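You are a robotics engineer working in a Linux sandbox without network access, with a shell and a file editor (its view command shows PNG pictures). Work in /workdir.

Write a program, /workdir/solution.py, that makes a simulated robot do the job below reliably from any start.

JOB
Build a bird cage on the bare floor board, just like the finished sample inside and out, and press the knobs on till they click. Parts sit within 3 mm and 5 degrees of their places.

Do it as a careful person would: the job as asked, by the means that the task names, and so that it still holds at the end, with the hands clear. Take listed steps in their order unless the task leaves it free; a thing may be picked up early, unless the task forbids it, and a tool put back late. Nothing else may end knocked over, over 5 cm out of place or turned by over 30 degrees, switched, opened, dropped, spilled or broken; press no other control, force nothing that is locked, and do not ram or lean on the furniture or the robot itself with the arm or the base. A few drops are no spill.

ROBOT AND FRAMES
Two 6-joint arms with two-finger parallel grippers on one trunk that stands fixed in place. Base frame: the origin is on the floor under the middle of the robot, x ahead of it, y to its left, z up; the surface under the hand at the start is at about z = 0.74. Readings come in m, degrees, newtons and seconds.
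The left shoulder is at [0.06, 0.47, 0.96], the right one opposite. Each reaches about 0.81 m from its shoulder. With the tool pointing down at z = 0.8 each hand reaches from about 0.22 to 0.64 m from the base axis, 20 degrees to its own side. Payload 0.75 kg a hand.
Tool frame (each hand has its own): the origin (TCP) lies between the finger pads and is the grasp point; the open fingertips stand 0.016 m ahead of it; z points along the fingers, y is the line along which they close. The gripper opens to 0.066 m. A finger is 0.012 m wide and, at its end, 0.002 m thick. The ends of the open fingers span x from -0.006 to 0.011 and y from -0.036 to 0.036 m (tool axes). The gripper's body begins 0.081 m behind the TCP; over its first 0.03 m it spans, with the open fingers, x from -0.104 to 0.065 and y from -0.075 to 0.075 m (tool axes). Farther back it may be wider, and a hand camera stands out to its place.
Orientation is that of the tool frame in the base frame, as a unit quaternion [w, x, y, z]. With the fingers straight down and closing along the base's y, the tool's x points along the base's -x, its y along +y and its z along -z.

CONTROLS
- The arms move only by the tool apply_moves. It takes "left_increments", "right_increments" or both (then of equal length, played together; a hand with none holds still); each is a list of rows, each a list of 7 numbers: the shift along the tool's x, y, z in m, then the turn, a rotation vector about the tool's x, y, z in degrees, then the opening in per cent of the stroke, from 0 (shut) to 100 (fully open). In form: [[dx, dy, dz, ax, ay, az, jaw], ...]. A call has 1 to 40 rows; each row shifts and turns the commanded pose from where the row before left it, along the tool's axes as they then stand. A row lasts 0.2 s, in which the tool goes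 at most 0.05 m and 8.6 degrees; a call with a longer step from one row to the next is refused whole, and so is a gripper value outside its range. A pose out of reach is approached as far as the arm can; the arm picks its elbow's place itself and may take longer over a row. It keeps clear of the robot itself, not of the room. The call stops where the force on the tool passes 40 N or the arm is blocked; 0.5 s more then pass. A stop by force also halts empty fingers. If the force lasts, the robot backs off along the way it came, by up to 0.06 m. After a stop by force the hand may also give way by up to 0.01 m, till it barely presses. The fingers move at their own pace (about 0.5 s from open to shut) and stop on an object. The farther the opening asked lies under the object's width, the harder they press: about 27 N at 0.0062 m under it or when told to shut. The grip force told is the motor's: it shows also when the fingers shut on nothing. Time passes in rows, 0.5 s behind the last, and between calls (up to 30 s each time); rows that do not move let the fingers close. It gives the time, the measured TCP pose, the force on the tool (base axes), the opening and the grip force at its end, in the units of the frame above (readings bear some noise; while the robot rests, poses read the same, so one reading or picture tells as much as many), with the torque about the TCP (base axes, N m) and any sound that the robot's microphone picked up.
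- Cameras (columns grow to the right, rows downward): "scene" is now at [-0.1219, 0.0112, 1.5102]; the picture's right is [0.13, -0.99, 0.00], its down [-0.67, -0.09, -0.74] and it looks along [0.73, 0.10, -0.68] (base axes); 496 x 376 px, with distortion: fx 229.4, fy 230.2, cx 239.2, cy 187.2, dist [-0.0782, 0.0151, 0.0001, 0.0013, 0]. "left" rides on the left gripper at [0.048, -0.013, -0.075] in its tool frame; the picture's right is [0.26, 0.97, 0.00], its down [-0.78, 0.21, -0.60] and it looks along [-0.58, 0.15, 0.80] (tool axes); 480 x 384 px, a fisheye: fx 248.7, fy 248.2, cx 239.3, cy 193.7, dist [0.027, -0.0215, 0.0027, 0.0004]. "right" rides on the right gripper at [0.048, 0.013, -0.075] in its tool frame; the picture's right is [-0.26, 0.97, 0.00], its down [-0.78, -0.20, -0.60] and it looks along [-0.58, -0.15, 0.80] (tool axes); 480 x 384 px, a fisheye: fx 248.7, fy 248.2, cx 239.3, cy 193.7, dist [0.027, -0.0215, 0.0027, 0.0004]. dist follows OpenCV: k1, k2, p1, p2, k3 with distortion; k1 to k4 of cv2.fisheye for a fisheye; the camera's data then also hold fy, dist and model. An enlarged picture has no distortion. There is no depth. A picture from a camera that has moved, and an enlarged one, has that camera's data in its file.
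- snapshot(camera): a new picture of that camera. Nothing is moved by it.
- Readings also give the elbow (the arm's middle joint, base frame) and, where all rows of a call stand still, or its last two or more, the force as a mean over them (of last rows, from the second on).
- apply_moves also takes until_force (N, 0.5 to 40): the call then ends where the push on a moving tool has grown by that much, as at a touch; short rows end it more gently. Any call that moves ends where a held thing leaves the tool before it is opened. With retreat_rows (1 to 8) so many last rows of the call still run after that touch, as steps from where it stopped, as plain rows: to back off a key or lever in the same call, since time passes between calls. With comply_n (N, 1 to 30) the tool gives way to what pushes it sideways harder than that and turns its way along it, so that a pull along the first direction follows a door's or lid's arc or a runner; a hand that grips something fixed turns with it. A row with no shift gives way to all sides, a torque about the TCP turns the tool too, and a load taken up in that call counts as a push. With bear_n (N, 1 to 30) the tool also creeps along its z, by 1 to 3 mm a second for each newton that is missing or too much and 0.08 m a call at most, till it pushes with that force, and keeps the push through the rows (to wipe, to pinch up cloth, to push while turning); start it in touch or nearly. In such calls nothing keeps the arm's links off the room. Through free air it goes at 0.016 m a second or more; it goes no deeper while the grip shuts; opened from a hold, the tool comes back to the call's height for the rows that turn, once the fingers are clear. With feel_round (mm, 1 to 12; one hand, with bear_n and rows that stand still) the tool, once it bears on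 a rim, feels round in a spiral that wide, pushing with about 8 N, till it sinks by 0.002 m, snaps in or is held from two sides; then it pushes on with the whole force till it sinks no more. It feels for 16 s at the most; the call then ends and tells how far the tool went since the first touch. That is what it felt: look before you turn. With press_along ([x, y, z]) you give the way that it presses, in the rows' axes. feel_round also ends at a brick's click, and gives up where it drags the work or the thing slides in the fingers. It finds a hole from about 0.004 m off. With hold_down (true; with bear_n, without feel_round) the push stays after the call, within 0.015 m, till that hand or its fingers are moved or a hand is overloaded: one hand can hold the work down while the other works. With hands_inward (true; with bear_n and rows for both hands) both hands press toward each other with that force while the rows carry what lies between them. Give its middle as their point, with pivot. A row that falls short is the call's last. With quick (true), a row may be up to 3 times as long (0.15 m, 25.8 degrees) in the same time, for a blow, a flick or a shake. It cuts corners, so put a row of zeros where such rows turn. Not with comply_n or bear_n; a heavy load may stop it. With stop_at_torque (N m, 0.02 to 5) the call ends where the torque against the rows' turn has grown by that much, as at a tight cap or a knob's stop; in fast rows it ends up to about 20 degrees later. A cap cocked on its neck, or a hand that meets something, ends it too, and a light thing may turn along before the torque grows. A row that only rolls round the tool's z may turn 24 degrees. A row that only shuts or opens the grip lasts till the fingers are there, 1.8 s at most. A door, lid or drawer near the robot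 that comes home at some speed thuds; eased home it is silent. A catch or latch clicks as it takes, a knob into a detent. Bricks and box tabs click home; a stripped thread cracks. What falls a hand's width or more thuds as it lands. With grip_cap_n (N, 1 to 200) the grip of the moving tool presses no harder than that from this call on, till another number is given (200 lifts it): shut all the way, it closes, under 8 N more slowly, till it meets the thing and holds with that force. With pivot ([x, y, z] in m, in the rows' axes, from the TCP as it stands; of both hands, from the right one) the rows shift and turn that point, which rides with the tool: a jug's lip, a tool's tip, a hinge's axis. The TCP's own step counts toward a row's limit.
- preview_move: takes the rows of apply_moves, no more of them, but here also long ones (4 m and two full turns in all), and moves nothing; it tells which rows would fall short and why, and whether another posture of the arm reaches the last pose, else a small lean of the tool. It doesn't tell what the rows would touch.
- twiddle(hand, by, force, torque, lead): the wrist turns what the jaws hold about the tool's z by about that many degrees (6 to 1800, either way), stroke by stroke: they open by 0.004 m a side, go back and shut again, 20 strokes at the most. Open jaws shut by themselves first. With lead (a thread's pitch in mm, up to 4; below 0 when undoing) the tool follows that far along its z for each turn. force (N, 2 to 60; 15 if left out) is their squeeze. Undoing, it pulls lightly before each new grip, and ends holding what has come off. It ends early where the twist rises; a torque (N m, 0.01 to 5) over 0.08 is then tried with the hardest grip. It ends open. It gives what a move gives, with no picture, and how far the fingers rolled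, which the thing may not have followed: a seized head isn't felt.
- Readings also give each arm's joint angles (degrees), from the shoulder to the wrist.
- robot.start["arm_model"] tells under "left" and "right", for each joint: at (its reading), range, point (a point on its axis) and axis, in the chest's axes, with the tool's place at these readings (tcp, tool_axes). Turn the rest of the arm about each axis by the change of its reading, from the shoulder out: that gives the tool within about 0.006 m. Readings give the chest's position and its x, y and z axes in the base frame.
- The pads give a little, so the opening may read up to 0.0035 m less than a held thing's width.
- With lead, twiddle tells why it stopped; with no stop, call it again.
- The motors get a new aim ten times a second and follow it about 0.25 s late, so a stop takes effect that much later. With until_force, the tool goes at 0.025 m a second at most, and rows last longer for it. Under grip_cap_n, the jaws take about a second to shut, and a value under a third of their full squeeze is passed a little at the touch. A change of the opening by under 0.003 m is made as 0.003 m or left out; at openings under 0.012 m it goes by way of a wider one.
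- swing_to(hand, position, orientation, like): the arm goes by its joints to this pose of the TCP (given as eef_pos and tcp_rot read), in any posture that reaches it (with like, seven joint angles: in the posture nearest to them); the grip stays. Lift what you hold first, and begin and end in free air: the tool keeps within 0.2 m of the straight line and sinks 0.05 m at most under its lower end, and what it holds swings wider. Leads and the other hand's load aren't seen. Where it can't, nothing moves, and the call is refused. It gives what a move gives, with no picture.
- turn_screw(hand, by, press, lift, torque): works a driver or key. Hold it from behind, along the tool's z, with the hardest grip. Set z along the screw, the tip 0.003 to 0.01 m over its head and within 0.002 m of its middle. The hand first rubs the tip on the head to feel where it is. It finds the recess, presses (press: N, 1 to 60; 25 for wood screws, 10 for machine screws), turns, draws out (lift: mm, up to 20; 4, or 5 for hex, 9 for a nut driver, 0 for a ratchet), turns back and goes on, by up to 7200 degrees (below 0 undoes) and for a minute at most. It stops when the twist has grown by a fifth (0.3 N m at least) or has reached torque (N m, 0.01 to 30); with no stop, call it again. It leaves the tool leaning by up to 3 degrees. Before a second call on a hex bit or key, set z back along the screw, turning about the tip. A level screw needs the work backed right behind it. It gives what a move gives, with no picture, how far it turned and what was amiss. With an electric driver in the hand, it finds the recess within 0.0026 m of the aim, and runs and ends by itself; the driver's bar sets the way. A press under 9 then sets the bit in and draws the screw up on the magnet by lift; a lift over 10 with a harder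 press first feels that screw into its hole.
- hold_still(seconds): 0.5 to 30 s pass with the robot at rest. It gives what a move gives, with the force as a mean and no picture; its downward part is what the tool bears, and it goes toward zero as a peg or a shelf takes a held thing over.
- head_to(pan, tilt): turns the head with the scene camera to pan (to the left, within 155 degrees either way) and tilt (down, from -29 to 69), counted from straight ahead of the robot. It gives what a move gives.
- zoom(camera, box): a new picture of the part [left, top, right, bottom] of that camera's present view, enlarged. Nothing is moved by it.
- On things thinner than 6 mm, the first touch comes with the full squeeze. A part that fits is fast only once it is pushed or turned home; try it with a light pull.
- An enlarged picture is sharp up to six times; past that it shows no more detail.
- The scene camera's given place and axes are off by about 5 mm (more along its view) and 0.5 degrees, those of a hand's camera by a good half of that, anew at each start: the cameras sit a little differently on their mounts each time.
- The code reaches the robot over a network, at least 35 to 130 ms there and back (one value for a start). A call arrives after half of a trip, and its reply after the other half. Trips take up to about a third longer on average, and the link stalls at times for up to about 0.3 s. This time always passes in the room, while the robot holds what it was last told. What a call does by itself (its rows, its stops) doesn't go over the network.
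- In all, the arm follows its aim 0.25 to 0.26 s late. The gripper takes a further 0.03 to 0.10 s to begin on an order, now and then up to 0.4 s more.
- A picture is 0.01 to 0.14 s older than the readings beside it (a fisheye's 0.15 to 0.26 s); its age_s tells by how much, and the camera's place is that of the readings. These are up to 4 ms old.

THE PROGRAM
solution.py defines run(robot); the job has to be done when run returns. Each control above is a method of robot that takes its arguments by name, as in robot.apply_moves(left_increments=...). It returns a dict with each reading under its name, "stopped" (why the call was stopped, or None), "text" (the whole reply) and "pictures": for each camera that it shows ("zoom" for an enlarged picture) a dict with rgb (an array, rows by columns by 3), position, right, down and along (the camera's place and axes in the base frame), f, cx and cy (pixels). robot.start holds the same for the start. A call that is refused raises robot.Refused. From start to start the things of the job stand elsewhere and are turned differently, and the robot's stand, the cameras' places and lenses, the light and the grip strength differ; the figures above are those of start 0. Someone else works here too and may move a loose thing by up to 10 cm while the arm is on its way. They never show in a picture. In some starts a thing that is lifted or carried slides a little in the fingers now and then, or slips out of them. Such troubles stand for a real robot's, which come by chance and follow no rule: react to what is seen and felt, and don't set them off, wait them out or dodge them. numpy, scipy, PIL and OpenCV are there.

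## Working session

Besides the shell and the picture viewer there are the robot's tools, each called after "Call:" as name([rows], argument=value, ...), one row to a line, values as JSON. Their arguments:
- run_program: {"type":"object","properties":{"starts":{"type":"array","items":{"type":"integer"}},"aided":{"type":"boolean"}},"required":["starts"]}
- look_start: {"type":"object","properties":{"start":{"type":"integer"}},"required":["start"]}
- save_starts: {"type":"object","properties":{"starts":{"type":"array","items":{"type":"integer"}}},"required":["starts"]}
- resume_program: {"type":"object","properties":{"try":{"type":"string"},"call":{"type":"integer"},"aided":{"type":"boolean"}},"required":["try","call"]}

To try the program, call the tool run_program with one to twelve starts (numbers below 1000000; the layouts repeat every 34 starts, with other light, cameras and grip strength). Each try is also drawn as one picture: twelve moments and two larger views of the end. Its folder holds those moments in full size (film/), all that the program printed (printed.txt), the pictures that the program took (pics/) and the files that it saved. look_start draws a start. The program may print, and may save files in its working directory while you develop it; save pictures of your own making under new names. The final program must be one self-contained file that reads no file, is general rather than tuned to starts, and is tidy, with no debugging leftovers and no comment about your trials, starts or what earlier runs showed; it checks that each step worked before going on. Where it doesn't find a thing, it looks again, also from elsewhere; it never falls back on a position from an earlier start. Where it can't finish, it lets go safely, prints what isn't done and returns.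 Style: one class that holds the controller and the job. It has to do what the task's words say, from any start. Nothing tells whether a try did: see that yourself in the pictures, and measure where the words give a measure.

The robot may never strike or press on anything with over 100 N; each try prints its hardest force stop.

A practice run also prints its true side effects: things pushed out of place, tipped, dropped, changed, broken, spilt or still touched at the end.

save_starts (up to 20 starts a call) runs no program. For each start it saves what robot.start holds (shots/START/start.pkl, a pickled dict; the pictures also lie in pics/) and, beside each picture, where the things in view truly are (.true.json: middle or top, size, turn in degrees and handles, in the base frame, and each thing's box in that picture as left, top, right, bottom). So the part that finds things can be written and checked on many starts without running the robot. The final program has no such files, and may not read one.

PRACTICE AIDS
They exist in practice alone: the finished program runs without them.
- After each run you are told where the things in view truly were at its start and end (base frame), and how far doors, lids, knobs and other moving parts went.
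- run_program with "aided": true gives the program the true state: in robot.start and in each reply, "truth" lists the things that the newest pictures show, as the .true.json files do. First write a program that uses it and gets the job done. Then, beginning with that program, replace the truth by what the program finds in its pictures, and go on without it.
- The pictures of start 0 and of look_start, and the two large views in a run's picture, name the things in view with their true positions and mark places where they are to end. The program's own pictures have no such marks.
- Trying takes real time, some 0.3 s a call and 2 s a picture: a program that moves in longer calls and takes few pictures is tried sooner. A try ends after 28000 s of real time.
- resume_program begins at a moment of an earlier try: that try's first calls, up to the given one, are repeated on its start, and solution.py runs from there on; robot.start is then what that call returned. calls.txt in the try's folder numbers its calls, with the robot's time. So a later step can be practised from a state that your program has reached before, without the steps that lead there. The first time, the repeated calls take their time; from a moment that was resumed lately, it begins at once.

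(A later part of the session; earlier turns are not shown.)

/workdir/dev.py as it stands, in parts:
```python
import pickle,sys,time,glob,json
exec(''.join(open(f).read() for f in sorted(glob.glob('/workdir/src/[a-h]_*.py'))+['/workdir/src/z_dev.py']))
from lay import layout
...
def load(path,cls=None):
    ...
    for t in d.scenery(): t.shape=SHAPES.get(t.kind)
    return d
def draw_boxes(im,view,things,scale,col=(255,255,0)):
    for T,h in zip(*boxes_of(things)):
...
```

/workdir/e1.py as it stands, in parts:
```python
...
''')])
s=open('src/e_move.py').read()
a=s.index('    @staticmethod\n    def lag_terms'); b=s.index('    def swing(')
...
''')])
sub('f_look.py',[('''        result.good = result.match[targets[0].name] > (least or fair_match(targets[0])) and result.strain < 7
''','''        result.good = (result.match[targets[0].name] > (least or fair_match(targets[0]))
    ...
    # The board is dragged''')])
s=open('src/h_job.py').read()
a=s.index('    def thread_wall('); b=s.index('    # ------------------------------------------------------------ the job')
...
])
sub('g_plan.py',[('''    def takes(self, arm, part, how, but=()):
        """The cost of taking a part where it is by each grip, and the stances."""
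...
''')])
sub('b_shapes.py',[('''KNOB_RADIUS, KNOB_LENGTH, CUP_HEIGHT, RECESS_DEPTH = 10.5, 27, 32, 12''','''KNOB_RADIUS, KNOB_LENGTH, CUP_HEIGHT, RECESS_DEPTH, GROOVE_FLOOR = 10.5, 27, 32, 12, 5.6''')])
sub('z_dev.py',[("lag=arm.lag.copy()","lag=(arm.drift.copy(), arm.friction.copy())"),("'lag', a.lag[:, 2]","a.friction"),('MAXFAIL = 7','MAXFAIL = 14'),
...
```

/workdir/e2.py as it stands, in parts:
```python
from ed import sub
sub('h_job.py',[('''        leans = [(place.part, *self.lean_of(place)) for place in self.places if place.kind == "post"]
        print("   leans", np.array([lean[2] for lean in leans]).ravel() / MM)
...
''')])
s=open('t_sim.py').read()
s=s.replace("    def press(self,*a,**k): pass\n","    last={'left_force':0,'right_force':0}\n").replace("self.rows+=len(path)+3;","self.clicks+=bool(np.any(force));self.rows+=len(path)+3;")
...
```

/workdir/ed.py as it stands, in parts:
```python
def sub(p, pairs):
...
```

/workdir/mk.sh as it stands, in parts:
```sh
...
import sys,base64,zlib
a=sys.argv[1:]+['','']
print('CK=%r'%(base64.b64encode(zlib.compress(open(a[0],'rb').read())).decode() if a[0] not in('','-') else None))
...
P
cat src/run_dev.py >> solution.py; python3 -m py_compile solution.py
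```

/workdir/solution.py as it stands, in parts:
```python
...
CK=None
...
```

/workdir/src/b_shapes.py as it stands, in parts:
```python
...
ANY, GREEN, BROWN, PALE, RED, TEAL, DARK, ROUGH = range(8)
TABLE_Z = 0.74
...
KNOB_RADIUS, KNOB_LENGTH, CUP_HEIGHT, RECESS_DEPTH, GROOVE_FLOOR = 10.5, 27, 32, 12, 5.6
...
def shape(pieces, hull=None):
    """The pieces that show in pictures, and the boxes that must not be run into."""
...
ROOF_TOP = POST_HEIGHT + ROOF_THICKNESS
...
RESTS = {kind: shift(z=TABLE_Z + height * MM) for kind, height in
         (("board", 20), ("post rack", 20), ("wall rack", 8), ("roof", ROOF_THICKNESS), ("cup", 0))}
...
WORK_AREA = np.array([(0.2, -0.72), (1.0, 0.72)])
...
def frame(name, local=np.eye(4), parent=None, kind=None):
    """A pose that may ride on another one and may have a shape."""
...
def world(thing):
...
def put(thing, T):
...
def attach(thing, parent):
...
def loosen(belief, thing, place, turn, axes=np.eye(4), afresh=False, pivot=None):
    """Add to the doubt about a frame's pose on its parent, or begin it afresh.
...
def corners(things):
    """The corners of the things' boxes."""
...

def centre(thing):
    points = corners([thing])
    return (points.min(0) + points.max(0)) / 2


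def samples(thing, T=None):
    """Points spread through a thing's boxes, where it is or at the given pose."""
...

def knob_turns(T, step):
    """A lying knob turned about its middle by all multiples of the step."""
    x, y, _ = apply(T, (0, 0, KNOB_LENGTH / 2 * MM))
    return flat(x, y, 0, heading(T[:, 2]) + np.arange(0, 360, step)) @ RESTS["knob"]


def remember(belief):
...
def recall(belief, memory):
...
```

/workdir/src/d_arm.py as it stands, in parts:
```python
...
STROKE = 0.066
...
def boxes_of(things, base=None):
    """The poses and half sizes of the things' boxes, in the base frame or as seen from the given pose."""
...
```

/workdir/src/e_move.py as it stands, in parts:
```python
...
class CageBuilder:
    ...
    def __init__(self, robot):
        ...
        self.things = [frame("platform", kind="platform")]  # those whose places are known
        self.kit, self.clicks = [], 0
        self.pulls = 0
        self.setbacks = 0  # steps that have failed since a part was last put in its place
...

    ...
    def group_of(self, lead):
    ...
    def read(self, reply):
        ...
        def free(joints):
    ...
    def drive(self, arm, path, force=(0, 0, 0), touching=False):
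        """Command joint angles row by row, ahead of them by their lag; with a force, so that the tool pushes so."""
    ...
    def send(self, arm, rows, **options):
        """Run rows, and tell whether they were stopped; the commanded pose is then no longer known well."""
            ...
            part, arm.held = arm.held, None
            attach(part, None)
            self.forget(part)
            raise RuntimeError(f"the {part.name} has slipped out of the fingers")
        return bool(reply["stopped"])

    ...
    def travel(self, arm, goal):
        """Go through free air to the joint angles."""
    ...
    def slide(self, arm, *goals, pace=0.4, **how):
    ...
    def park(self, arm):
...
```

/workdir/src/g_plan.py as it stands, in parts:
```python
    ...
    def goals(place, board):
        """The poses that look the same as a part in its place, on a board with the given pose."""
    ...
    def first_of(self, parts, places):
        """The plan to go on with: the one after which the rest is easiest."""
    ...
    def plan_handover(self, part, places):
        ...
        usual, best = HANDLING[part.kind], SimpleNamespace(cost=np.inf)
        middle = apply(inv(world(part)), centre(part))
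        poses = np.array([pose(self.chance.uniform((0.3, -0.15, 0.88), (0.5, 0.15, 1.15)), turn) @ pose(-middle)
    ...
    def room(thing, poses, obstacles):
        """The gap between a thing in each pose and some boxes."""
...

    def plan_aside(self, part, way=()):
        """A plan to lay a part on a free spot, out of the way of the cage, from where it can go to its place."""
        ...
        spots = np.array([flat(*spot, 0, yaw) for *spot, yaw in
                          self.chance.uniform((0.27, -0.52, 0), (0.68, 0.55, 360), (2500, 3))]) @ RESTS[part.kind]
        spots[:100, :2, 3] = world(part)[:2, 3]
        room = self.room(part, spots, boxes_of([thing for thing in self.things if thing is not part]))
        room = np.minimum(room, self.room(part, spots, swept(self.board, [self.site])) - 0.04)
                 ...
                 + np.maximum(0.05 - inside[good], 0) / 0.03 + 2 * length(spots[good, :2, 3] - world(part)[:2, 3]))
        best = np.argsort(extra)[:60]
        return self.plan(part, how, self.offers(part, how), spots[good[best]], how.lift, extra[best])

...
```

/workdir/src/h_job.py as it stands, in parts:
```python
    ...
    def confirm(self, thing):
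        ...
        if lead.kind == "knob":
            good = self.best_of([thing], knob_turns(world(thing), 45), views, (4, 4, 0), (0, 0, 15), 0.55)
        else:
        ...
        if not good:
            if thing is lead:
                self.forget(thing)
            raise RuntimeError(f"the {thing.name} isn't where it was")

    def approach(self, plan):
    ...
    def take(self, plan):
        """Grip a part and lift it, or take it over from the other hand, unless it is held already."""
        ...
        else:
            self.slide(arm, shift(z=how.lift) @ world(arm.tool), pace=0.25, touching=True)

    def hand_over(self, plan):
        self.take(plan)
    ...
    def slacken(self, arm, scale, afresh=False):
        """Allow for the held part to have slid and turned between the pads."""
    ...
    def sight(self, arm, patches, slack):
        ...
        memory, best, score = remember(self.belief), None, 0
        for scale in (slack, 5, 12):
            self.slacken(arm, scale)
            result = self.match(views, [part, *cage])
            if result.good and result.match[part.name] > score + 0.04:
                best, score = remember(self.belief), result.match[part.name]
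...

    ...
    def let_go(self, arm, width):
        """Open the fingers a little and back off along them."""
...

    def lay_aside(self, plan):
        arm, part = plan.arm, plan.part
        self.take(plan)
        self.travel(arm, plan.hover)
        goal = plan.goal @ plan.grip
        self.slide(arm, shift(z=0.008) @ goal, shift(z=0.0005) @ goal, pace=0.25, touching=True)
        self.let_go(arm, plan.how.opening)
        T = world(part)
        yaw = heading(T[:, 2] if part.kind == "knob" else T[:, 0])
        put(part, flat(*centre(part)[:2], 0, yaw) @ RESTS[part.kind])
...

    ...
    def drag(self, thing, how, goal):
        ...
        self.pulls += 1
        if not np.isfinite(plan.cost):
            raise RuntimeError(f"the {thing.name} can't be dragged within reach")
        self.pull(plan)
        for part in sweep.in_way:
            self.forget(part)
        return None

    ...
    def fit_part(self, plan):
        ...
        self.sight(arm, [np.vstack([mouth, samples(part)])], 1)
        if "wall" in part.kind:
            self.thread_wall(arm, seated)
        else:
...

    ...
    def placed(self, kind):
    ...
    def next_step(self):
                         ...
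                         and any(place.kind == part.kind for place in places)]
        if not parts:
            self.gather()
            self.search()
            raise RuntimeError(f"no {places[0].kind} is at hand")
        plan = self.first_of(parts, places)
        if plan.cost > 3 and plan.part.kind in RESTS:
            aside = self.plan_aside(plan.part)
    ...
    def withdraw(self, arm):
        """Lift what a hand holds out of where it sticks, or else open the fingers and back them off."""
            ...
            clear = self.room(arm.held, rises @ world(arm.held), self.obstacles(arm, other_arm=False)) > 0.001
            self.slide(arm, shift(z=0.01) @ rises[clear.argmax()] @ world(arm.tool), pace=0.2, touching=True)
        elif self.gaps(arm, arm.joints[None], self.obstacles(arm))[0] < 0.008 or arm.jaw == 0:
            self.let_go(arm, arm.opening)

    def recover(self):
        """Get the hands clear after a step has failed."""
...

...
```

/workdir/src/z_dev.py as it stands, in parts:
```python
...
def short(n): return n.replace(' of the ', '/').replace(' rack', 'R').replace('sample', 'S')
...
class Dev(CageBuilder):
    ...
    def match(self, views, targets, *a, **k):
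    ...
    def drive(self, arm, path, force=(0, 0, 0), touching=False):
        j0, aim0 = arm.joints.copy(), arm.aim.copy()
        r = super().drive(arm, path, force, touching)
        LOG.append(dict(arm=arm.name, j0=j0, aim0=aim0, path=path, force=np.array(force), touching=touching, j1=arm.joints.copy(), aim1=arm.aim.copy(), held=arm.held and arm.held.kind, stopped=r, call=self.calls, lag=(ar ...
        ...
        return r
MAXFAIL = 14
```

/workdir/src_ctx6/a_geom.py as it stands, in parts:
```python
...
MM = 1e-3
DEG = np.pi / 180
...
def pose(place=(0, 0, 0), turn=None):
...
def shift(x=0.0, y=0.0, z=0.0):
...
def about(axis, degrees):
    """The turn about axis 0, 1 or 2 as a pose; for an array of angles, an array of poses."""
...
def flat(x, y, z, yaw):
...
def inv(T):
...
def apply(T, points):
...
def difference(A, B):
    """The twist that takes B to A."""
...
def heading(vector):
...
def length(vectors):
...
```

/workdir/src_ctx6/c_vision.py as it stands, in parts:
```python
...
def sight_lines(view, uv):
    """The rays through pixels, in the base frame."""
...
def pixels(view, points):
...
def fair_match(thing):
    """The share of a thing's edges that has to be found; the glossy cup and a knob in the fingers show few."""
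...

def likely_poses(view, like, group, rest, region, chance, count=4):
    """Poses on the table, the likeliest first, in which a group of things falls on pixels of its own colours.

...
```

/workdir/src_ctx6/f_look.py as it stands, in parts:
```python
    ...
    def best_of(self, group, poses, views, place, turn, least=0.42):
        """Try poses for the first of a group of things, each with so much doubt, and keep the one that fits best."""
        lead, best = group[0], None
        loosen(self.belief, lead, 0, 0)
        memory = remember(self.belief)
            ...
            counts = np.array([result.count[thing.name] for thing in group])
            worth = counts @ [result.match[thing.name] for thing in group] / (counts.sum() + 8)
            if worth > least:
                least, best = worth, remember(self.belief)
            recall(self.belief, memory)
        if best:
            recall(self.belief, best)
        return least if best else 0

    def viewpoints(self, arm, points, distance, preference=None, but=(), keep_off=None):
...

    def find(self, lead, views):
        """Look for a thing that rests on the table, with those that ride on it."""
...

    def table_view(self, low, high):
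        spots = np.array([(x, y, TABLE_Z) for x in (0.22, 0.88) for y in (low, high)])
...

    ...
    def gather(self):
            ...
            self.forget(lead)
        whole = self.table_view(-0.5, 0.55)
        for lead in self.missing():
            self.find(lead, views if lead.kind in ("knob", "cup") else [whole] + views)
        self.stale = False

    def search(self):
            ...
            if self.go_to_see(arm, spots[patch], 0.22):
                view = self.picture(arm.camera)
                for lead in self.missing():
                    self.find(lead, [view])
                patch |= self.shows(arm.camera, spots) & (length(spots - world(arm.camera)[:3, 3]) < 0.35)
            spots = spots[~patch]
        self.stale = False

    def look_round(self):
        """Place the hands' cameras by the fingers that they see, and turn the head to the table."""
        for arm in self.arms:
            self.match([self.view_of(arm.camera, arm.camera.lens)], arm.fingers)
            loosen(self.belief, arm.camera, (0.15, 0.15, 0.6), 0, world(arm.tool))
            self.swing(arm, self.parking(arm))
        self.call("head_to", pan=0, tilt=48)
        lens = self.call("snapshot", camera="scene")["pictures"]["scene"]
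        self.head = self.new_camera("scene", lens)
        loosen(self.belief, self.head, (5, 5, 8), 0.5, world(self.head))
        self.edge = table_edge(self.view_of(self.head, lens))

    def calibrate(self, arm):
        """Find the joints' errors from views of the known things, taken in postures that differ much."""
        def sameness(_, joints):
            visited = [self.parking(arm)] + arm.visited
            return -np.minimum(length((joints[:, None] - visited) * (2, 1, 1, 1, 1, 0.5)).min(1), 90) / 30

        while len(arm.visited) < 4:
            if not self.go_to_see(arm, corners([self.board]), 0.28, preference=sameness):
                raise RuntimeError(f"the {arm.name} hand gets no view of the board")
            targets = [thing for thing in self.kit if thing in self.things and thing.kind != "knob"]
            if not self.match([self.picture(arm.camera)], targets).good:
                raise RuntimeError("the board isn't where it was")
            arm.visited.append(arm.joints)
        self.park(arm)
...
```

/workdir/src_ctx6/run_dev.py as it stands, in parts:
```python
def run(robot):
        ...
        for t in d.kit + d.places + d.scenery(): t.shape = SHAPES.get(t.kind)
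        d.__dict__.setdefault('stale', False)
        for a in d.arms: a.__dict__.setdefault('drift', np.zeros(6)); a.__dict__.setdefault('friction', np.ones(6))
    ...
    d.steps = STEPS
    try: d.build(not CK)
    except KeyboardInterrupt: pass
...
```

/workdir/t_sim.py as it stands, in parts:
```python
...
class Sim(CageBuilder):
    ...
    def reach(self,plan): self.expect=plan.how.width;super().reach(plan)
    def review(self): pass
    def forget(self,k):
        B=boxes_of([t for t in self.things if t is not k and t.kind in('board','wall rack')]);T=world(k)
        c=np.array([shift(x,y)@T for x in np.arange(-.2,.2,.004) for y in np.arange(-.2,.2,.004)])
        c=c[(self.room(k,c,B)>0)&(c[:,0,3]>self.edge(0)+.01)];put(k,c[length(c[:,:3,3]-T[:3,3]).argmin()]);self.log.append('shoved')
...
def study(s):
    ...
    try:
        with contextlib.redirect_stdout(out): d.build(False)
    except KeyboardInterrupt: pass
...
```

View /workdir/m.png

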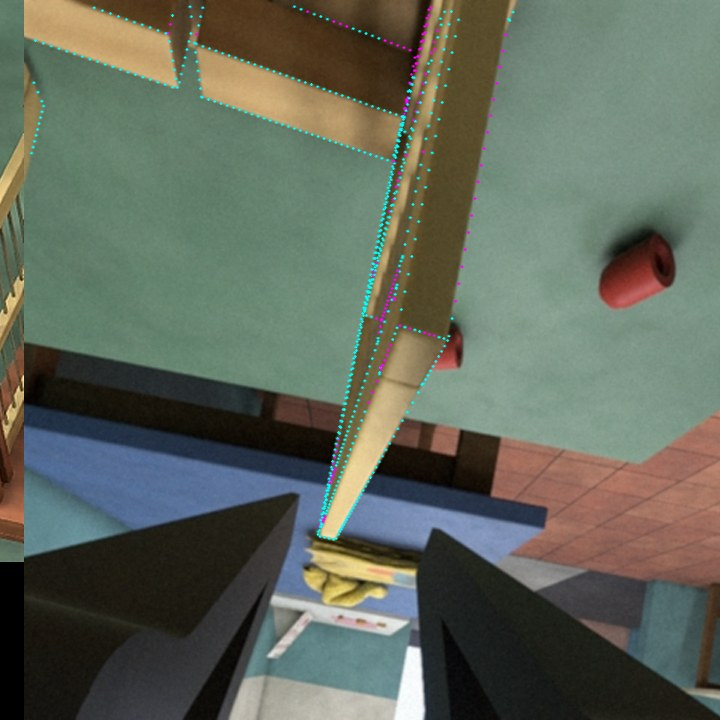

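```bash
cd /workdir && cat > e8.py <<'E'
from ed import sub
s=open('src/c_vision.py').read()
s=s[:s.index('def likely_poses(')]+'''def likely_poses(views, likes, group, starts, freedom, chance, count=4):
    """Poses, the likeliest first and each with its worth, in which a group of things falls on its own colours.

    The group rides on its first thing. Each start pose is moved level onto such a colour in the first view; the best
    are then varied along and about those of the base's axes that are free.
    """
    parts = [(part, inv(world(group[0])) @ world(thing)) for thing in group for part in thing.shape.pieces
             if not part.cut and part.stuff != ROUGH]
    areas, stuffs = np.array([(part.area, part.stuff) for part, _ in parts]).T
    weights = areas / np.sqrt((stuffs[:, None] == stuffs) @ areas)
    drawn = [parts[k] for k in chance.choice(len(parts), 160, p=weights / weights.sum())]
    points = np.array([apply(T, chance.dirichlet(np.full(len(part.points), 2 / len(part.points))) @ part.points)
                       for part, T in drawn])
    stuff, middle, size = np.array([part.stuff for part, _ in drawn]), points.mean(0), np.ptp(points, axis=0).max()
    points, tries, eye = points - middle, starts @ pose(middle), world(views[0].camera)[:3, 3]
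    anchors, inside = chance.integers(len(points), size=len(tries)), np.zeros(len(tries), bool)
    for kind in np.unique(stuff):
        (rows, columns), own = np.nonzero(likes[0][..., kind] > 0.5), np.flatnonzero(stuff[anchors] == kind)
        if len(rows):
            rays = sight_lines(views[0], np.c_[columns, rows][chance.integers(len(rows), size=len(own))])
            arms = np.einsum("nij,nj->ni", tries[own, :3, :3], points[anchors[own]])
            reach = (tries[own, 2, 3] + arms[:, 2] - eye[2]) / np.minimum(rays[:, 2], -0.01)
            tries[own, :3, 3] = eye + rays * reach[:, None] - arms
            inside[own] = np.all((tries[own, :2, 3] > WORK_AREA[0]) & (tries[own, :2, 3] < WORK_AREA[1]), 1)
    tries, best = tries[inside][:5000], []
    for blur in (0.05, 0.035, 0.02, 0.012, 0.006):
        if not len(tries):
            return []
        spots = (points @ tries[:, :3, :3].transpose(0, 2, 1) + tries[:, None, :3, 3]).reshape(-1, 3)
        worth = -0.15 * np.abs(tries[:, 2, :3]).min(1)  # things come to rest with one of their axes level
        for view, like in zip(views, likes):
            scale = view.lens["f"] / np.median(length(tries[:, :3, 3] - world(view.camera)[:3, 3]))
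            field = np.pad(cv2.GaussianBlur(like, (0, 0), max(blur * size * scale, 0.5)), ((1, 1), (1, 1), (0, 0)))
            u, v = np.clip(np.rint(pixels(view, spots) + 1), 0, np.array(field.shape[1::-1]) - 1).astype(int).T
            worth += field[v, u, np.tile(stuff, len(tries))].reshape(len(tries), -1).mean(1) / len(views)
        best = []
        while len(best) < 3 * count and worth.max() > 0.15:
            best.append((tries[worth.argmax()], worth.max()))
            near = length(tries[:, :3, 3] - best[-1][0][:3, 3]) < 0.15 * size + 0.01
            worth[near & (np.sum(tries[:, :3, :3] * best[-1][0][:3, :3], (1, 2)) > (2.7 if size > 0.05 else -2))] = 0
        tries = np.repeat(np.reshape([T for T, _ in best], (-1, 4, 4)), 150, 0)
        jitter = chance.standard_normal((len(tries), 6)) * np.repeat([size, 2], 3) * blur * freedom
        jitter[::150] = 0
        tries[:, :3, 3] += jitter[:, :3]
        tries[:, :3, :3] = Rotation.from_rotvec(jitter[:, 3:]).as_matrix() @ tries[:, :3, :3] if best else 0
    return [(T @ pose(-middle), worth) for T, worth in best[:count]]


'''
open('src/c_vision.py','w').write(s)
sub('b_shapes.py',[('''def knob_turns(T, step):
    """A lying knob turned about its middle by all multiples of the step."""
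    x, y, _ = apply(T, (0, 0, KNOB_LENGTH / 2 * MM))
    return flat(x, y, 0, heading(T[:, 2]) + np.arange(0, 360, step)) @ RESTS["knob"]
''','''def middle_of(thing):
    """The middle of a thing in its own frame."""
    points = samples(thing, np.eye(4))
    return (points.min(0) + points.max(0)) / 2


def spun(thing, T):
    """A thing's pose, turned about the upright through its middle in steps of 45 degrees."""
    middle = apply(T, middle_of(thing))
    return pose(middle) @ about(2, np.arange(0, 360, 45)) @ pose(-middle) @ T


def fallen_poses(part, count, chance):
    """Ways in which a part may lie on the table over the origin: most of them flat, some propped up."""
    points, turns = samples(part, np.eye(4)), Rotation.create_group("O").as_matrix()
    flatness = np.ptp(points @ turns[:, 2].T, axis=0) ** -1.5
    tilts = Rotation.from_rotvec(chance.standard_normal((count, 3)) * chance.choice((0, 0.1, 0.5), (count, 1)))
    poses = np.tile(np.eye(4), (count, 1, 1))
    poses[:, :3, :3] = tilts.as_matrix() @ turns[chance.choice(len(turns), count, p=flatness / flatness.sum())]
    poses = poses @ pose(-middle_of(part))
    poses[:, 2, 3] = TABLE_Z - (poses[:, 2, :3] @ points.T).min(1)
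    return about(2, chance.uniform(0, 360, count)) @ poses
'''),
('''def centre(thing):
    points = corners([thing])
    return (points.min(0) + points.max(0)) / 2


''',''),
('''def spun(''','''def centre(thing):
    return apply(world(thing), middle_of(thing))


def spun(''')])
sub('g_plan.py',[('middle = apply(inv(world(part)), centre(part))','middle = middle_of(part)'),
('''    def plan_aside(self, part, way=()):''','''    def plan_aside(self, part, way=(), anyhow=False):'''),
('''(2500, 3))]) @ RESTS[part.kind]
''','''(2500, 3))])
        spots = spots @ (fallen_poses(part, len(spots), self.chance) if anyhow else RESTS[part.kind])
'''),
('''        best = np.argsort(extra)[:60]
''','''        if anyhow:
            extra = 100 * (spots[good, 2, :3] @ middle_of(part) + spots[good, 2, 3])
        best = np.argsort(extra)[:None if anyhow else 60]
''')])
sub('e_move.py',[('''            attach(part, None)
            self.forget(part)
''','''            self.lose(part)
'''),
('''        self.kit, self.clicks = [], 0
''','''        self.kit, self.fallen, self.clicks = [], [], 0
''')])
s=open('src/f_look.py').read()
a,b=s.index('    def find(self'),s.index('    def table_view(')
s=s[:a]+'''    def lose(self, part):
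        """Take it that a part has left the fingers, its rack or its place, and may now lie any way."""
        attach(part, None)
        self.forget(part)
        self.fallen.append(part)
        for place in self.places:
            place.part = None if place.part is part else place.part

    def clear_of(self, lead, T, others):
        """Whether a thing could stand at this pose without going through the others."""
        return self.room(lead, T[None], boxes_of(others))[0] > -0.008

    def find(self, lead, views):
        """Look for a thing that rests on the table as usual, with those that ride on it."""
        group, known, others = self.group_of(lead), list(self.things), self.scenery()
        small = np.ptp(corners(group), axis=0).max() < 0.08
        self.things += group
        loosen(self.belief, lead, 0, 0)
        memory = remember(self.belief)
        for view in views:
            starts = about(2, self.chance.uniform(0, 360, 20000)) @ RESTS[lead.kind]
            poses = likely_poses([view], [unexplained(view, others)], group, starts, (1, 1, 0, 0, 0, 1), self.chance)
            poses = [T for T, _ in poses if not small or self.clear_of(lead, T, known)]
            if lead.kind == "knob":
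                poses = [turned_round for T in poses for turned_round in spun(lead, T)]
            if self.best_of(group, poses, [view], *(((4, 4, 0), (0, 0, 20)) if small else ((7, 7, 0), (0, 0, 4)))):
                found = world(lead).copy()
                recall(self.belief, memory)
                put(lead, found)
                loosen(self.belief, lead, (4, 4, 0) if small else (8, 8, 0), (0, 0, 15 if small else 2), afresh=True)
                if self.match([self.picture(view.camera, corners(group))], group, 0.5).good:
                    return
        self.forget(lead)

    def guesses(self, part, views):
        """Poses in which a fallen part would explain colours in the views, on the table or on top of things."""
        starts = fallen_poses(part, 20000, self.chance)
        tops = [0, 0, 0, 0, 0.008, 0.02, 0.02] + [0.02 + ROOF_TOP * MM] * len(self.placed("roof"))
        starts[:, 2, 3] += self.chance.choice(tops, len(starts))
        likes = [unexplained(view, self.scenery()) for view in views]
        freedom = np.array([1, 1, 1, 1, 1, 1] if len(views) > 1 else [1, 1, 0.2, 0.3, 0.3, 1])
        return likely_poses(views, likes, [part], starts, freedom, self.chance)

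    def find_fallen(self, part, views):
        """Look for a part that may lie any way: by its colours in the views, and then closely from several sides."""
        tried, middle, small = [], middle_of(part), part.kind in ("knob", "cup")
        for rough, worth in sorted((guess for view in views for guess in self.guesses(part, [view])), key=lambda g: -g[1]):
            if worth < 0.25 or len(tried) > 2 or any(length(apply(rough, middle) - spot) < 0.06 for spot in tried):
                continue
            tried.append(apply(rough, middle))
            points = samples(part, rough)
            for arm in self.arms:
                if not arm.held and self.go_to_see(arm, points, 0.2 if small else 0.25, but=[self.board]):
                    break
            close = self.views_of(points, self.things, 0.06)[::-1]
            poses = [T for k in range(len(close)) for T, _ in self.guesses(part, close[k:] + close[:k])[:2 if small else 4]]
            if small:
                stands = [np.eye(4), about(1, 180), *(about(2, np.arange(0, 360, 45)) @ about(1, 90))]
                poses = [pose(apply(T, middle)) @ stand @ pose(-middle) for T in poses for stand in stands]
            self.things.append(part)
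            if self.best_of([part], poses, close, 4, 15 if small else 4, fair_match(part) + 0.1):
                self.fallen = [other for other in self.fallen if other is not part]
                return self.count_in(part)
            self.things.remove(part)
        return None

    def count_in(self, part):
        """Take a part that is found sitting in a free place as placed."""
        for place in self.places:
            for T in self.goals(place, world(self.board))[:None if place.kind == part.kind and not place.part else 0]:
                off = np.abs(difference(T, world(part)))
                if not place.part and off[:3].max() < 0.003 and off[3:5].max() < 5 * DEG and off[5] < 16 * DEG:
                    self.seat(part, self.board, T)
                    place.part = part

    def look_for_missing(self, views, whole=()):
        for lead in self.missing():
            if lead not in self.fallen:
                self.find(lead, views if lead.kind in ("knob", "cup") else [*whole, *views])
        for part in self.missing():
            if part in self.parts and self.site is not None and self.board in self.things:
                self.find_fallen(part, views)

'''+s[b:]
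open('src/f_look.py','w').write(s)
sub('f_look.py',[('''        lead, best = group[0], None
''','''        lead, best, most = group[0], None, 0
'''),
('''            worth = counts @ [result.match[thing.name] for thing in group] / (counts.sum() + 8)
            if worth > least:
                least, best = worth, remember(self.belief)
''','''            hits = counts @ [result.match[thing.name] for thing in group]
            if hits - least * (counts.sum() + 8) > most:
                best, most = remember(self.belief), hits - least * (counts.sum() + 8)
'''),
('''        return least if best else 0
''','''        return most
'''),
('''        whole = self.table_view(-0.5, 0.55)
        for lead in self.missing():
            self.find(lead, views if lead.kind in ("knob", "cup") else [whole] + views)
''','''        self.look_for_missing(views, [self.table_view(-0.5, 0.55)])
'''),
('''                view = self.picture(arm.camera)
                for lead in self.missing():
                    self.find(lead, [view])
                patch |= self.shows(arm.camera, spots) & (length(spots - world(arm.camera)[:3, 3]) < 0.35)
''','''                patch |= self.shows(arm.camera, spots) & (length(spots - world(arm.camera)[:3, 3]) < 0.35)
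                self.look_for_missing([self.picture(arm.camera)])
''')])
sub('h_job.py',[('knob_turns(world(thing), 45)','spun(thing, world(thing))'),
('''            if thing is lead:
                self.forget(thing)
            raise RuntimeError(f"the {thing.name} isn't where it was")
''','''            if thing is lead and thing.kind in RESTS:
                self.forget(thing)
            elif thing is lead or self.match(views, group[1:], 0.6).good:
                self.lose(thing)
            raise RuntimeError(f"the {thing.name} isn't where it was")
        return None
'''),
('''            self.slide(arm, shift(z=how.lift) @ world(arm.tool), pace=0.25, touching=True)
''','''            self.slide(arm, shift(z=how.lift) @ world(arm.tool), pace=0.25, touching=True)
            self.withdraw(arm)
'''),
('''        for scale in (slack, 5, 12):
            self.slacken(arm, scale)
''','''        for turn, scale in ((0, slack), (0, 5), (0, 12), (20, 10), (-20, 10), (40, 10), (-40, 10)):
            part.local = pose(PINCH) @ about(1, turn) @ pose(-PINCH) @ part.local
            self.slacken(arm, scale)
'''),
('result.match[part.name] > score + 0.04:','result.match[part.name] > score + 0.04 + abs(turn) / 300:'),
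('''    def lay_aside(self, plan):
        arm, part = plan.arm, plan.part
        self.take(plan)
        self.travel(arm, plan.hover)
        goal = plan.goal @ plan.grip
        self.slide(arm, shift(z=0.008) @ goal, shift(z=0.0005) @ goal, pace=0.25, touching=True)
        self.let_go(arm, plan.how.opening)
        T = world(part)
''','''    def put_down(self, plan):
        goal = plan.goal @ plan.grip
        self.travel(plan.arm, plan.hover)
        self.slide(plan.arm, shift(z=0.008) @ goal, shift(z=0.0005) @ goal, pace=0.25, touching=True)
        self.let_go(plan.arm, plan.how.opening)

    def lay_aside(self, plan):
        part = plan.part
        self.take(plan)
        self.put_down(plan)
        T = world(part)
'''),
('''        if "wall" in part.kind:
            self.thread_wall''','''        slid = difference(inv(part.local), plan.grip)
        if length(slid[:3]) > 0.008 or length(slid[3:]) > 10 * DEG:
            raise RuntimeError(f"the {part.name} has slid in the fingers")
        if "wall" in part.kind:
            self.thread_wall'''),
('''        if not parts:
            self.gather()
            self.search()
            raise RuntimeError(f"no {places[0].kind} is at hand")
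        plan = self.first_of(parts, places)
''','''        if not parts:
            self.gather()
            self.search()
            raise RuntimeError(f"no {places[0].kind} was at hand")
        plan = self.first_of([part for part in parts if part.parent is None] or parts, places)
'''),
('''        if not np.isfinite(plan.cost):
            raise RuntimeError(f"the {plan.part.name} can't be brought to its place")
''','''        if not np.isfinite(plan.cost):
            if plan.part.parent is None:
                self.lose(plan.part)
            raise RuntimeError(f"the {plan.part.name} can't be brought to its place")
'''),
('''            self.slide(arm, shift(z=0.01) @ rises[clear.argmax()] @ world(arm.tool), pace=0.2, touching=True)
''','''            if not clear[0]:
                self.slide(arm, shift(z=0.01) @ rises[clear.argmax()] @ world(arm.tool), pace=0.2, touching=True)
''')])
s=open('src/h_job.py').read()
s=s[:s.index('    def recover(self)')]+'''    def attempt(self, step, *arguments):
        """Run a step, and tell whether it worked."""
        try:
            step(*arguments)
        except (RuntimeError, ValueError, self.robot.Refused) as trouble:
            print(trouble)
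            return False
        return True

    def recover(self):
        """Get the hands clear after a step has failed."""
        self.setbacks += 1
        for arm in self.arms:
            self.attempt(self.withdraw, arm)
            if not arm.held:
                self.attempt(self.park, arm)

    def retire(self, arm):
        """Lay down what a hand still holds, and take the arm away."""
        if arm.held:
            plan = self.plan_aside(arm.held, anyhow=True)
            if not np.isfinite(plan.cost):
                raise RuntimeError(f"there is no spot to lay the {arm.held.name} down")
            self.put_down(plan)
        self.park(arm)

    def build(self):
        self.look_round()
        for _ in range(90):
            if self.setbacks > 10 or all(place.part and (place.fast or place.tries >= 3) for place in self.places):
                break
            if not (self.attempt(self.review) and self.attempt(self.next_step)):
                self.recover()
        for arm in self.arms:
            if not self.attempt(self.retire, arm):
                self.attempt(self.withdraw, arm)
                self.attempt(self.retire, arm)
        undone = [f"a {place.kind} isn't in its place" if not place.part else f"the {place.part.name} hasn't clicked"
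                  for place in self.places if not (place.part and place.fast)]
        print("Not done: " + "; ".join(undone) if undone else "The cage is built.")


'''
open('src/h_job.py','w').write(s)
sub('z_dev.py',[('''    def review(self):''','''    def look_round(self):
        if self.head is None: super().look_round()
    def attempt(self, step, *a):
        def traced(*a):
            try: step(*a)
            except ValueError: import traceback; traceback.print_exc(file=sys.stdout); raise
        return super().attempt(traced, *a)
    dropped = ()
    def drop_on_way(self, arm, path):
        kind = arm.held.kind.split()[-1]
        if kind in DROPS and kind not in self.dropped and len(path) > 12 and self.site is not None:
            self.dropped += (kind,)
            chance = np.random.default_rng(int(abs(arm.joints[0]) * 1000))
            self.drive(arm, path[:int(len(path) * chance.uniform(.15, .95))], touching=True)
            part = arm.held; print('== DROP', part.name, 'at', centre(part) / MM)
            arm.held = None; self.send(arm, [[0.] * 6 + [min(100, (arm.width + .008) / STROKE * 100)]] * 6); self.lose(part)
            raise RuntimeError('dropped for practice')
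    def guesses(self, part, views):
        t = time.process_time(); r = super().guesses(part, views)
        print(f'  [g@{self.calls}]', short(part.name), '+'.join(v.camera.name for v in views), ' '.join(f'{w:.2f}@{np.rint(apply(T, middle_of(part)) / MM).astype(int)}' for T, w in r[:3]), f'{time.process_time()-t:.1f}s')
        return r
    def find_fallen(self, part, views):
        super().find_fallen(part, views)
        print(f'== @{self.calls} [{self.n}] fallen', short(part.name), *((centre(part) / MM, 'up', world(part)[2, :3]) if part in self.things else ('not found',)))
    def review(self):'''),
('''        j0, aim0 = arm.joints.copy(), arm.aim.copy()
''','''        if arm.held and not touching: self.drop_on_way(arm, path)
        j0, aim0 = arm.joints.copy(), arm.aim.copy()
'''),
('MAXFAIL = 14','MAXFAIL = 24')])
s=open('src/run_dev.py').read().replace('d.build(not CK)','d.build()').replace("d.__dict__.setdefault('stale', False)","[d.__dict__.setdefault(k, v) for k, v in dict(stale=False, fallen=[], pulls=0, setbacks=0).items()]")
open('src/run_dev.py','w').write(s)
s=open('mk.sh').read().replace("a=sys.argv[1:]+['','']","a=sys.argv[1:]+['','','']").replace("P\ncat","print('DROPS=%r'%a[2].split(','))\nP\ncat");open('mk.sh','w').write(s)
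s=open('t_sim.py').read().replace('d.build(False)','d.build()').replace("    def review(self): pass\n","    def review(self): pass\n    def look_round(self): pass\n    def lose(self,p): pass\n");open('t_sim.py','w').write(s)
s=open('dev.py').read().replace("    return d\n","    [d.__dict__.setdefault(k, v) for k, v in dict(stale=False, fallen=[], pulls=0, setbacks=0).items()]\n    return d\n",1);open('dev.py','w').write(s+"DROPS=[]\n")
E
python3 e8.py && ./mk.sh && cut -c1-300 sim_out.txt | awk '{printf "%s %s %s %s ", $1,$2,$3,$4; n=0; h=0; for(i=5;i<=NF;i++){ if($i~/^[PH][bw]/) printf "%s ", $i; if($i=="~") printf "~%s ",$(i+1)}; print ""}'; grep "| the" sim_out.txt | sed 's/^\(.....\).*|/\1/'
```

```text
0 15 (0.36,0.07,75) 45s PbL0.0 
1 15 (0.38,0.07,165) 49s PbR3.3 PbL0.2 
2 15 (0.44,-0.08,-90) 35s PbR0.9 ~s1L2.3 ~long4L3.0 ~k2L5.5 
3 15 (0.38,0.13,-0) 45s HbL0.4 PbL6.0 
4 15 (0.42,0.07,0) 44s HbL6.3 PbL3.7 ~long4L7.2 ~long4R3.4 
5 15 (0.36,-0.02,-105) 44s PbR0.1 
6 15 (0.44,0.02,-45) 51s HbL6.2 PbR1.5 ~s2L2.8 
```

```bash
cd /workdir && ls && wc -l src/*.py && cat sim_out.txt | cut -c1-260 && pgrep -af t_sim
```

```text
__pycache__
an.py
ba.py
ba_sets.pkl
col.pkl
dev.py
dev_old.py
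e1.py
e2.py
e3.py
e4.py
e5.py
e6.py
e7.py
e8.py
ed.py
edges.json
lay.py
m.png
mk.sh
mont.py
mounts.pkl
pics
plot.py
reach.py
runs
shape.json
shots
show.sh
sim_out.txt
sim_time.txt
solution.py
src
src_ctx3
src_ctx5
src_ctx6
src_old
start0
t1.py
t10.py
t11.py
t12.py
t13.py
t14.py
t2.py
t3.py
t4.py
t5.py
t6.py
t7.py
t8.py
t9.py
t_a.py
t_cons.py
t_cup.py
t_dr.py
t_e.py
t_feas.py
t_fing.py
t_k.py
t_lag.py
t_lag2.py
t_lag3.py
t_lag4.py
t_lag5.py
t_r.py
t_sim.py
tab.py
tab.txt
tour.pkl
v
   113 src/a_geom.py
   249 src/b_shapes.py
   363 src/c_vision.py
   109 src/d_arm.py
   104 src/d_grips.py
   315 src/e_move.py
   287 src/f_look.py
   309 src/g_plan.py
   484 src/h_job.py
   102 src/kin.py
    10 src/run1.py
     8 src/run2.py
    16 src/run_dev.py
    99 src/z_dev.py
  2568 total
 0 15 (0.36,0.07,75) 45s > k2L3.6 PbL0.0 > k1L3.5 cupL3.6 p2L1.0 perch1R0.3 p4R0.2 p5R0.1 p3R0.7 s2L0.0 s1L0.6 door3L0.6 long4L0.7 roofR0.5 k1L2.4 k3L2.4 k2L2.5 > k4R3.1 k4R2.6 | 
 1 15 (0.38,0.07,165) 49s > cupL1.2 > k4L2.3 PbR3.3 PbL0.2 cupL1.9 p2R0.4 p4R0.3 perch1R0.4 p3R0.8 nv p5R0.3 s1L0.1 long4L0.5 door3L0.1 s2L1.5 roofR0.5 k4L2.5 k3R2.5 k1L2.6 k2R3.1 | 
 2 15 (0.44,-0.08,-90) 35s > cupR0.7 > k3L3.8 PbR0.9 cupR1.2 p2R0.6 p4R0.3 p3R0.1 nv perch1R0.1 p5R0.1 s2L0.7 door3L1.2 ~ s1L2.3 s1R0.0 s1R0.0 ~ long4L3.0 long4R0.0 long4R0.2 roofR1.3 k3L2.7 k1L2.8 > k4L4.2 k4L2.5 ~ k2L5.5 k2R0.0 k2R0.3 | 
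 3 15 (0.38,0.13,-0) 45s HbL0.4 > k2L2.7 > k3L4.6 PbL6.0 > k4L3.9 cupR4.7 p2L0.5 p5R0.5 perch1L0.4 nv p3R0.2 p4R0.9 s2L0.1 long4L0.1 door3L0.3 s1L0.5 roofR1.1 k3L2.7 k2L2.8 k4L2.8 k1L3.8 | 
 4 15 (0.42,0.07,0) 44s HbL6.3 PbL3.7 > k3L1.8 cupR3.2 p2L0.4 p3R0.5 p4R0.6 perch1R0.4 p5R0.1 s2L0.1 s1L1.0 door3L1.2 ~ long4L7.2 long4R0.0 ~ long4R3.4 long4L0.0 long4L0.4 roofR1.0 k1L2.4 k3L2.5 k2L2.8 > k4L4.1 k4L2.8 | 
 5 15 (0.36,-0.02,-105) 44s > k1L2.3 > k3R2.7 PbR0.1 > k2L2.2 cupR1.2 p2R0.3 p4R0.2 p5R0.0 nv perch1R0.2 p3R0.2 door3L0.2 s1L0.1 long4L1.5 s2L2.2 roofR0.1 k3R2.4 k2L2.4 k1L2.5 > k4R7.7 k4R2.8 | 
 6 15 (0.44,0.02,-45) 51s HbL6.2 > cupR1.4 > k3L2.6 PbR1.5 > k1R2.7 cupR2.4 p2R0.9 p3R0.3 p5R0.2 perch1R0.4 p4R0.1 s1L0.2 door3L0.4 long4L0.6 ~ s2L2.8 s2R0.0 s2R0.0 roofR0.3 k1R2.4 k3L2.4 k2R4.3 > k4L2.9 k4L2.6 | 
 7 15 (0.42,0.10,-0) 42s > k3L2.1 > k2R4.3 HbL1.9 > cupL2.1 PbL0.8 cupL2.2 p2L0.4 p5R0.5 perch1R0.5 p4R0.2 nv p3L1.1 s1L0.1 long4L0.1 door3L0.7 s2L1.0 roofR1.3 k3L2.4 k2R2.4 k4R2.5 > k1L6.0 k1L2.6 | 
6407 timeout 1500 python3 t_sim.py
```

```bash
cd /workdir; cat mk.sh show.sh
```

```text
#!/bin/bash
# mk.sh [checkpoint] [steps] : dev build
cd /workdir; cat src/[a-h]_*.py src/z_dev.py > solution.py
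python3 - "$@" <<'P' >> solution.py
import sys,base64,zlib
a=sys.argv[1:]+['','','']
print('CK=%r'%(base64.b64encode(zlib.compress(open(a[0],'rb').read())).decode() if a[0] not in('','-') else None))
print('STEPS=%s'%(a[1] or 999))
print('DROPS=%r'%a[2].split(','))
P
cat src/run_dev.py >> solution.py; python3 -m py_compile solution.py
#!/bin/bash
# show.sh run : short log
grep -v "^  \[" /workdir/runs/$1/printed.txt | grep -v '^ *$' | cut -c1-${2:-170}
```

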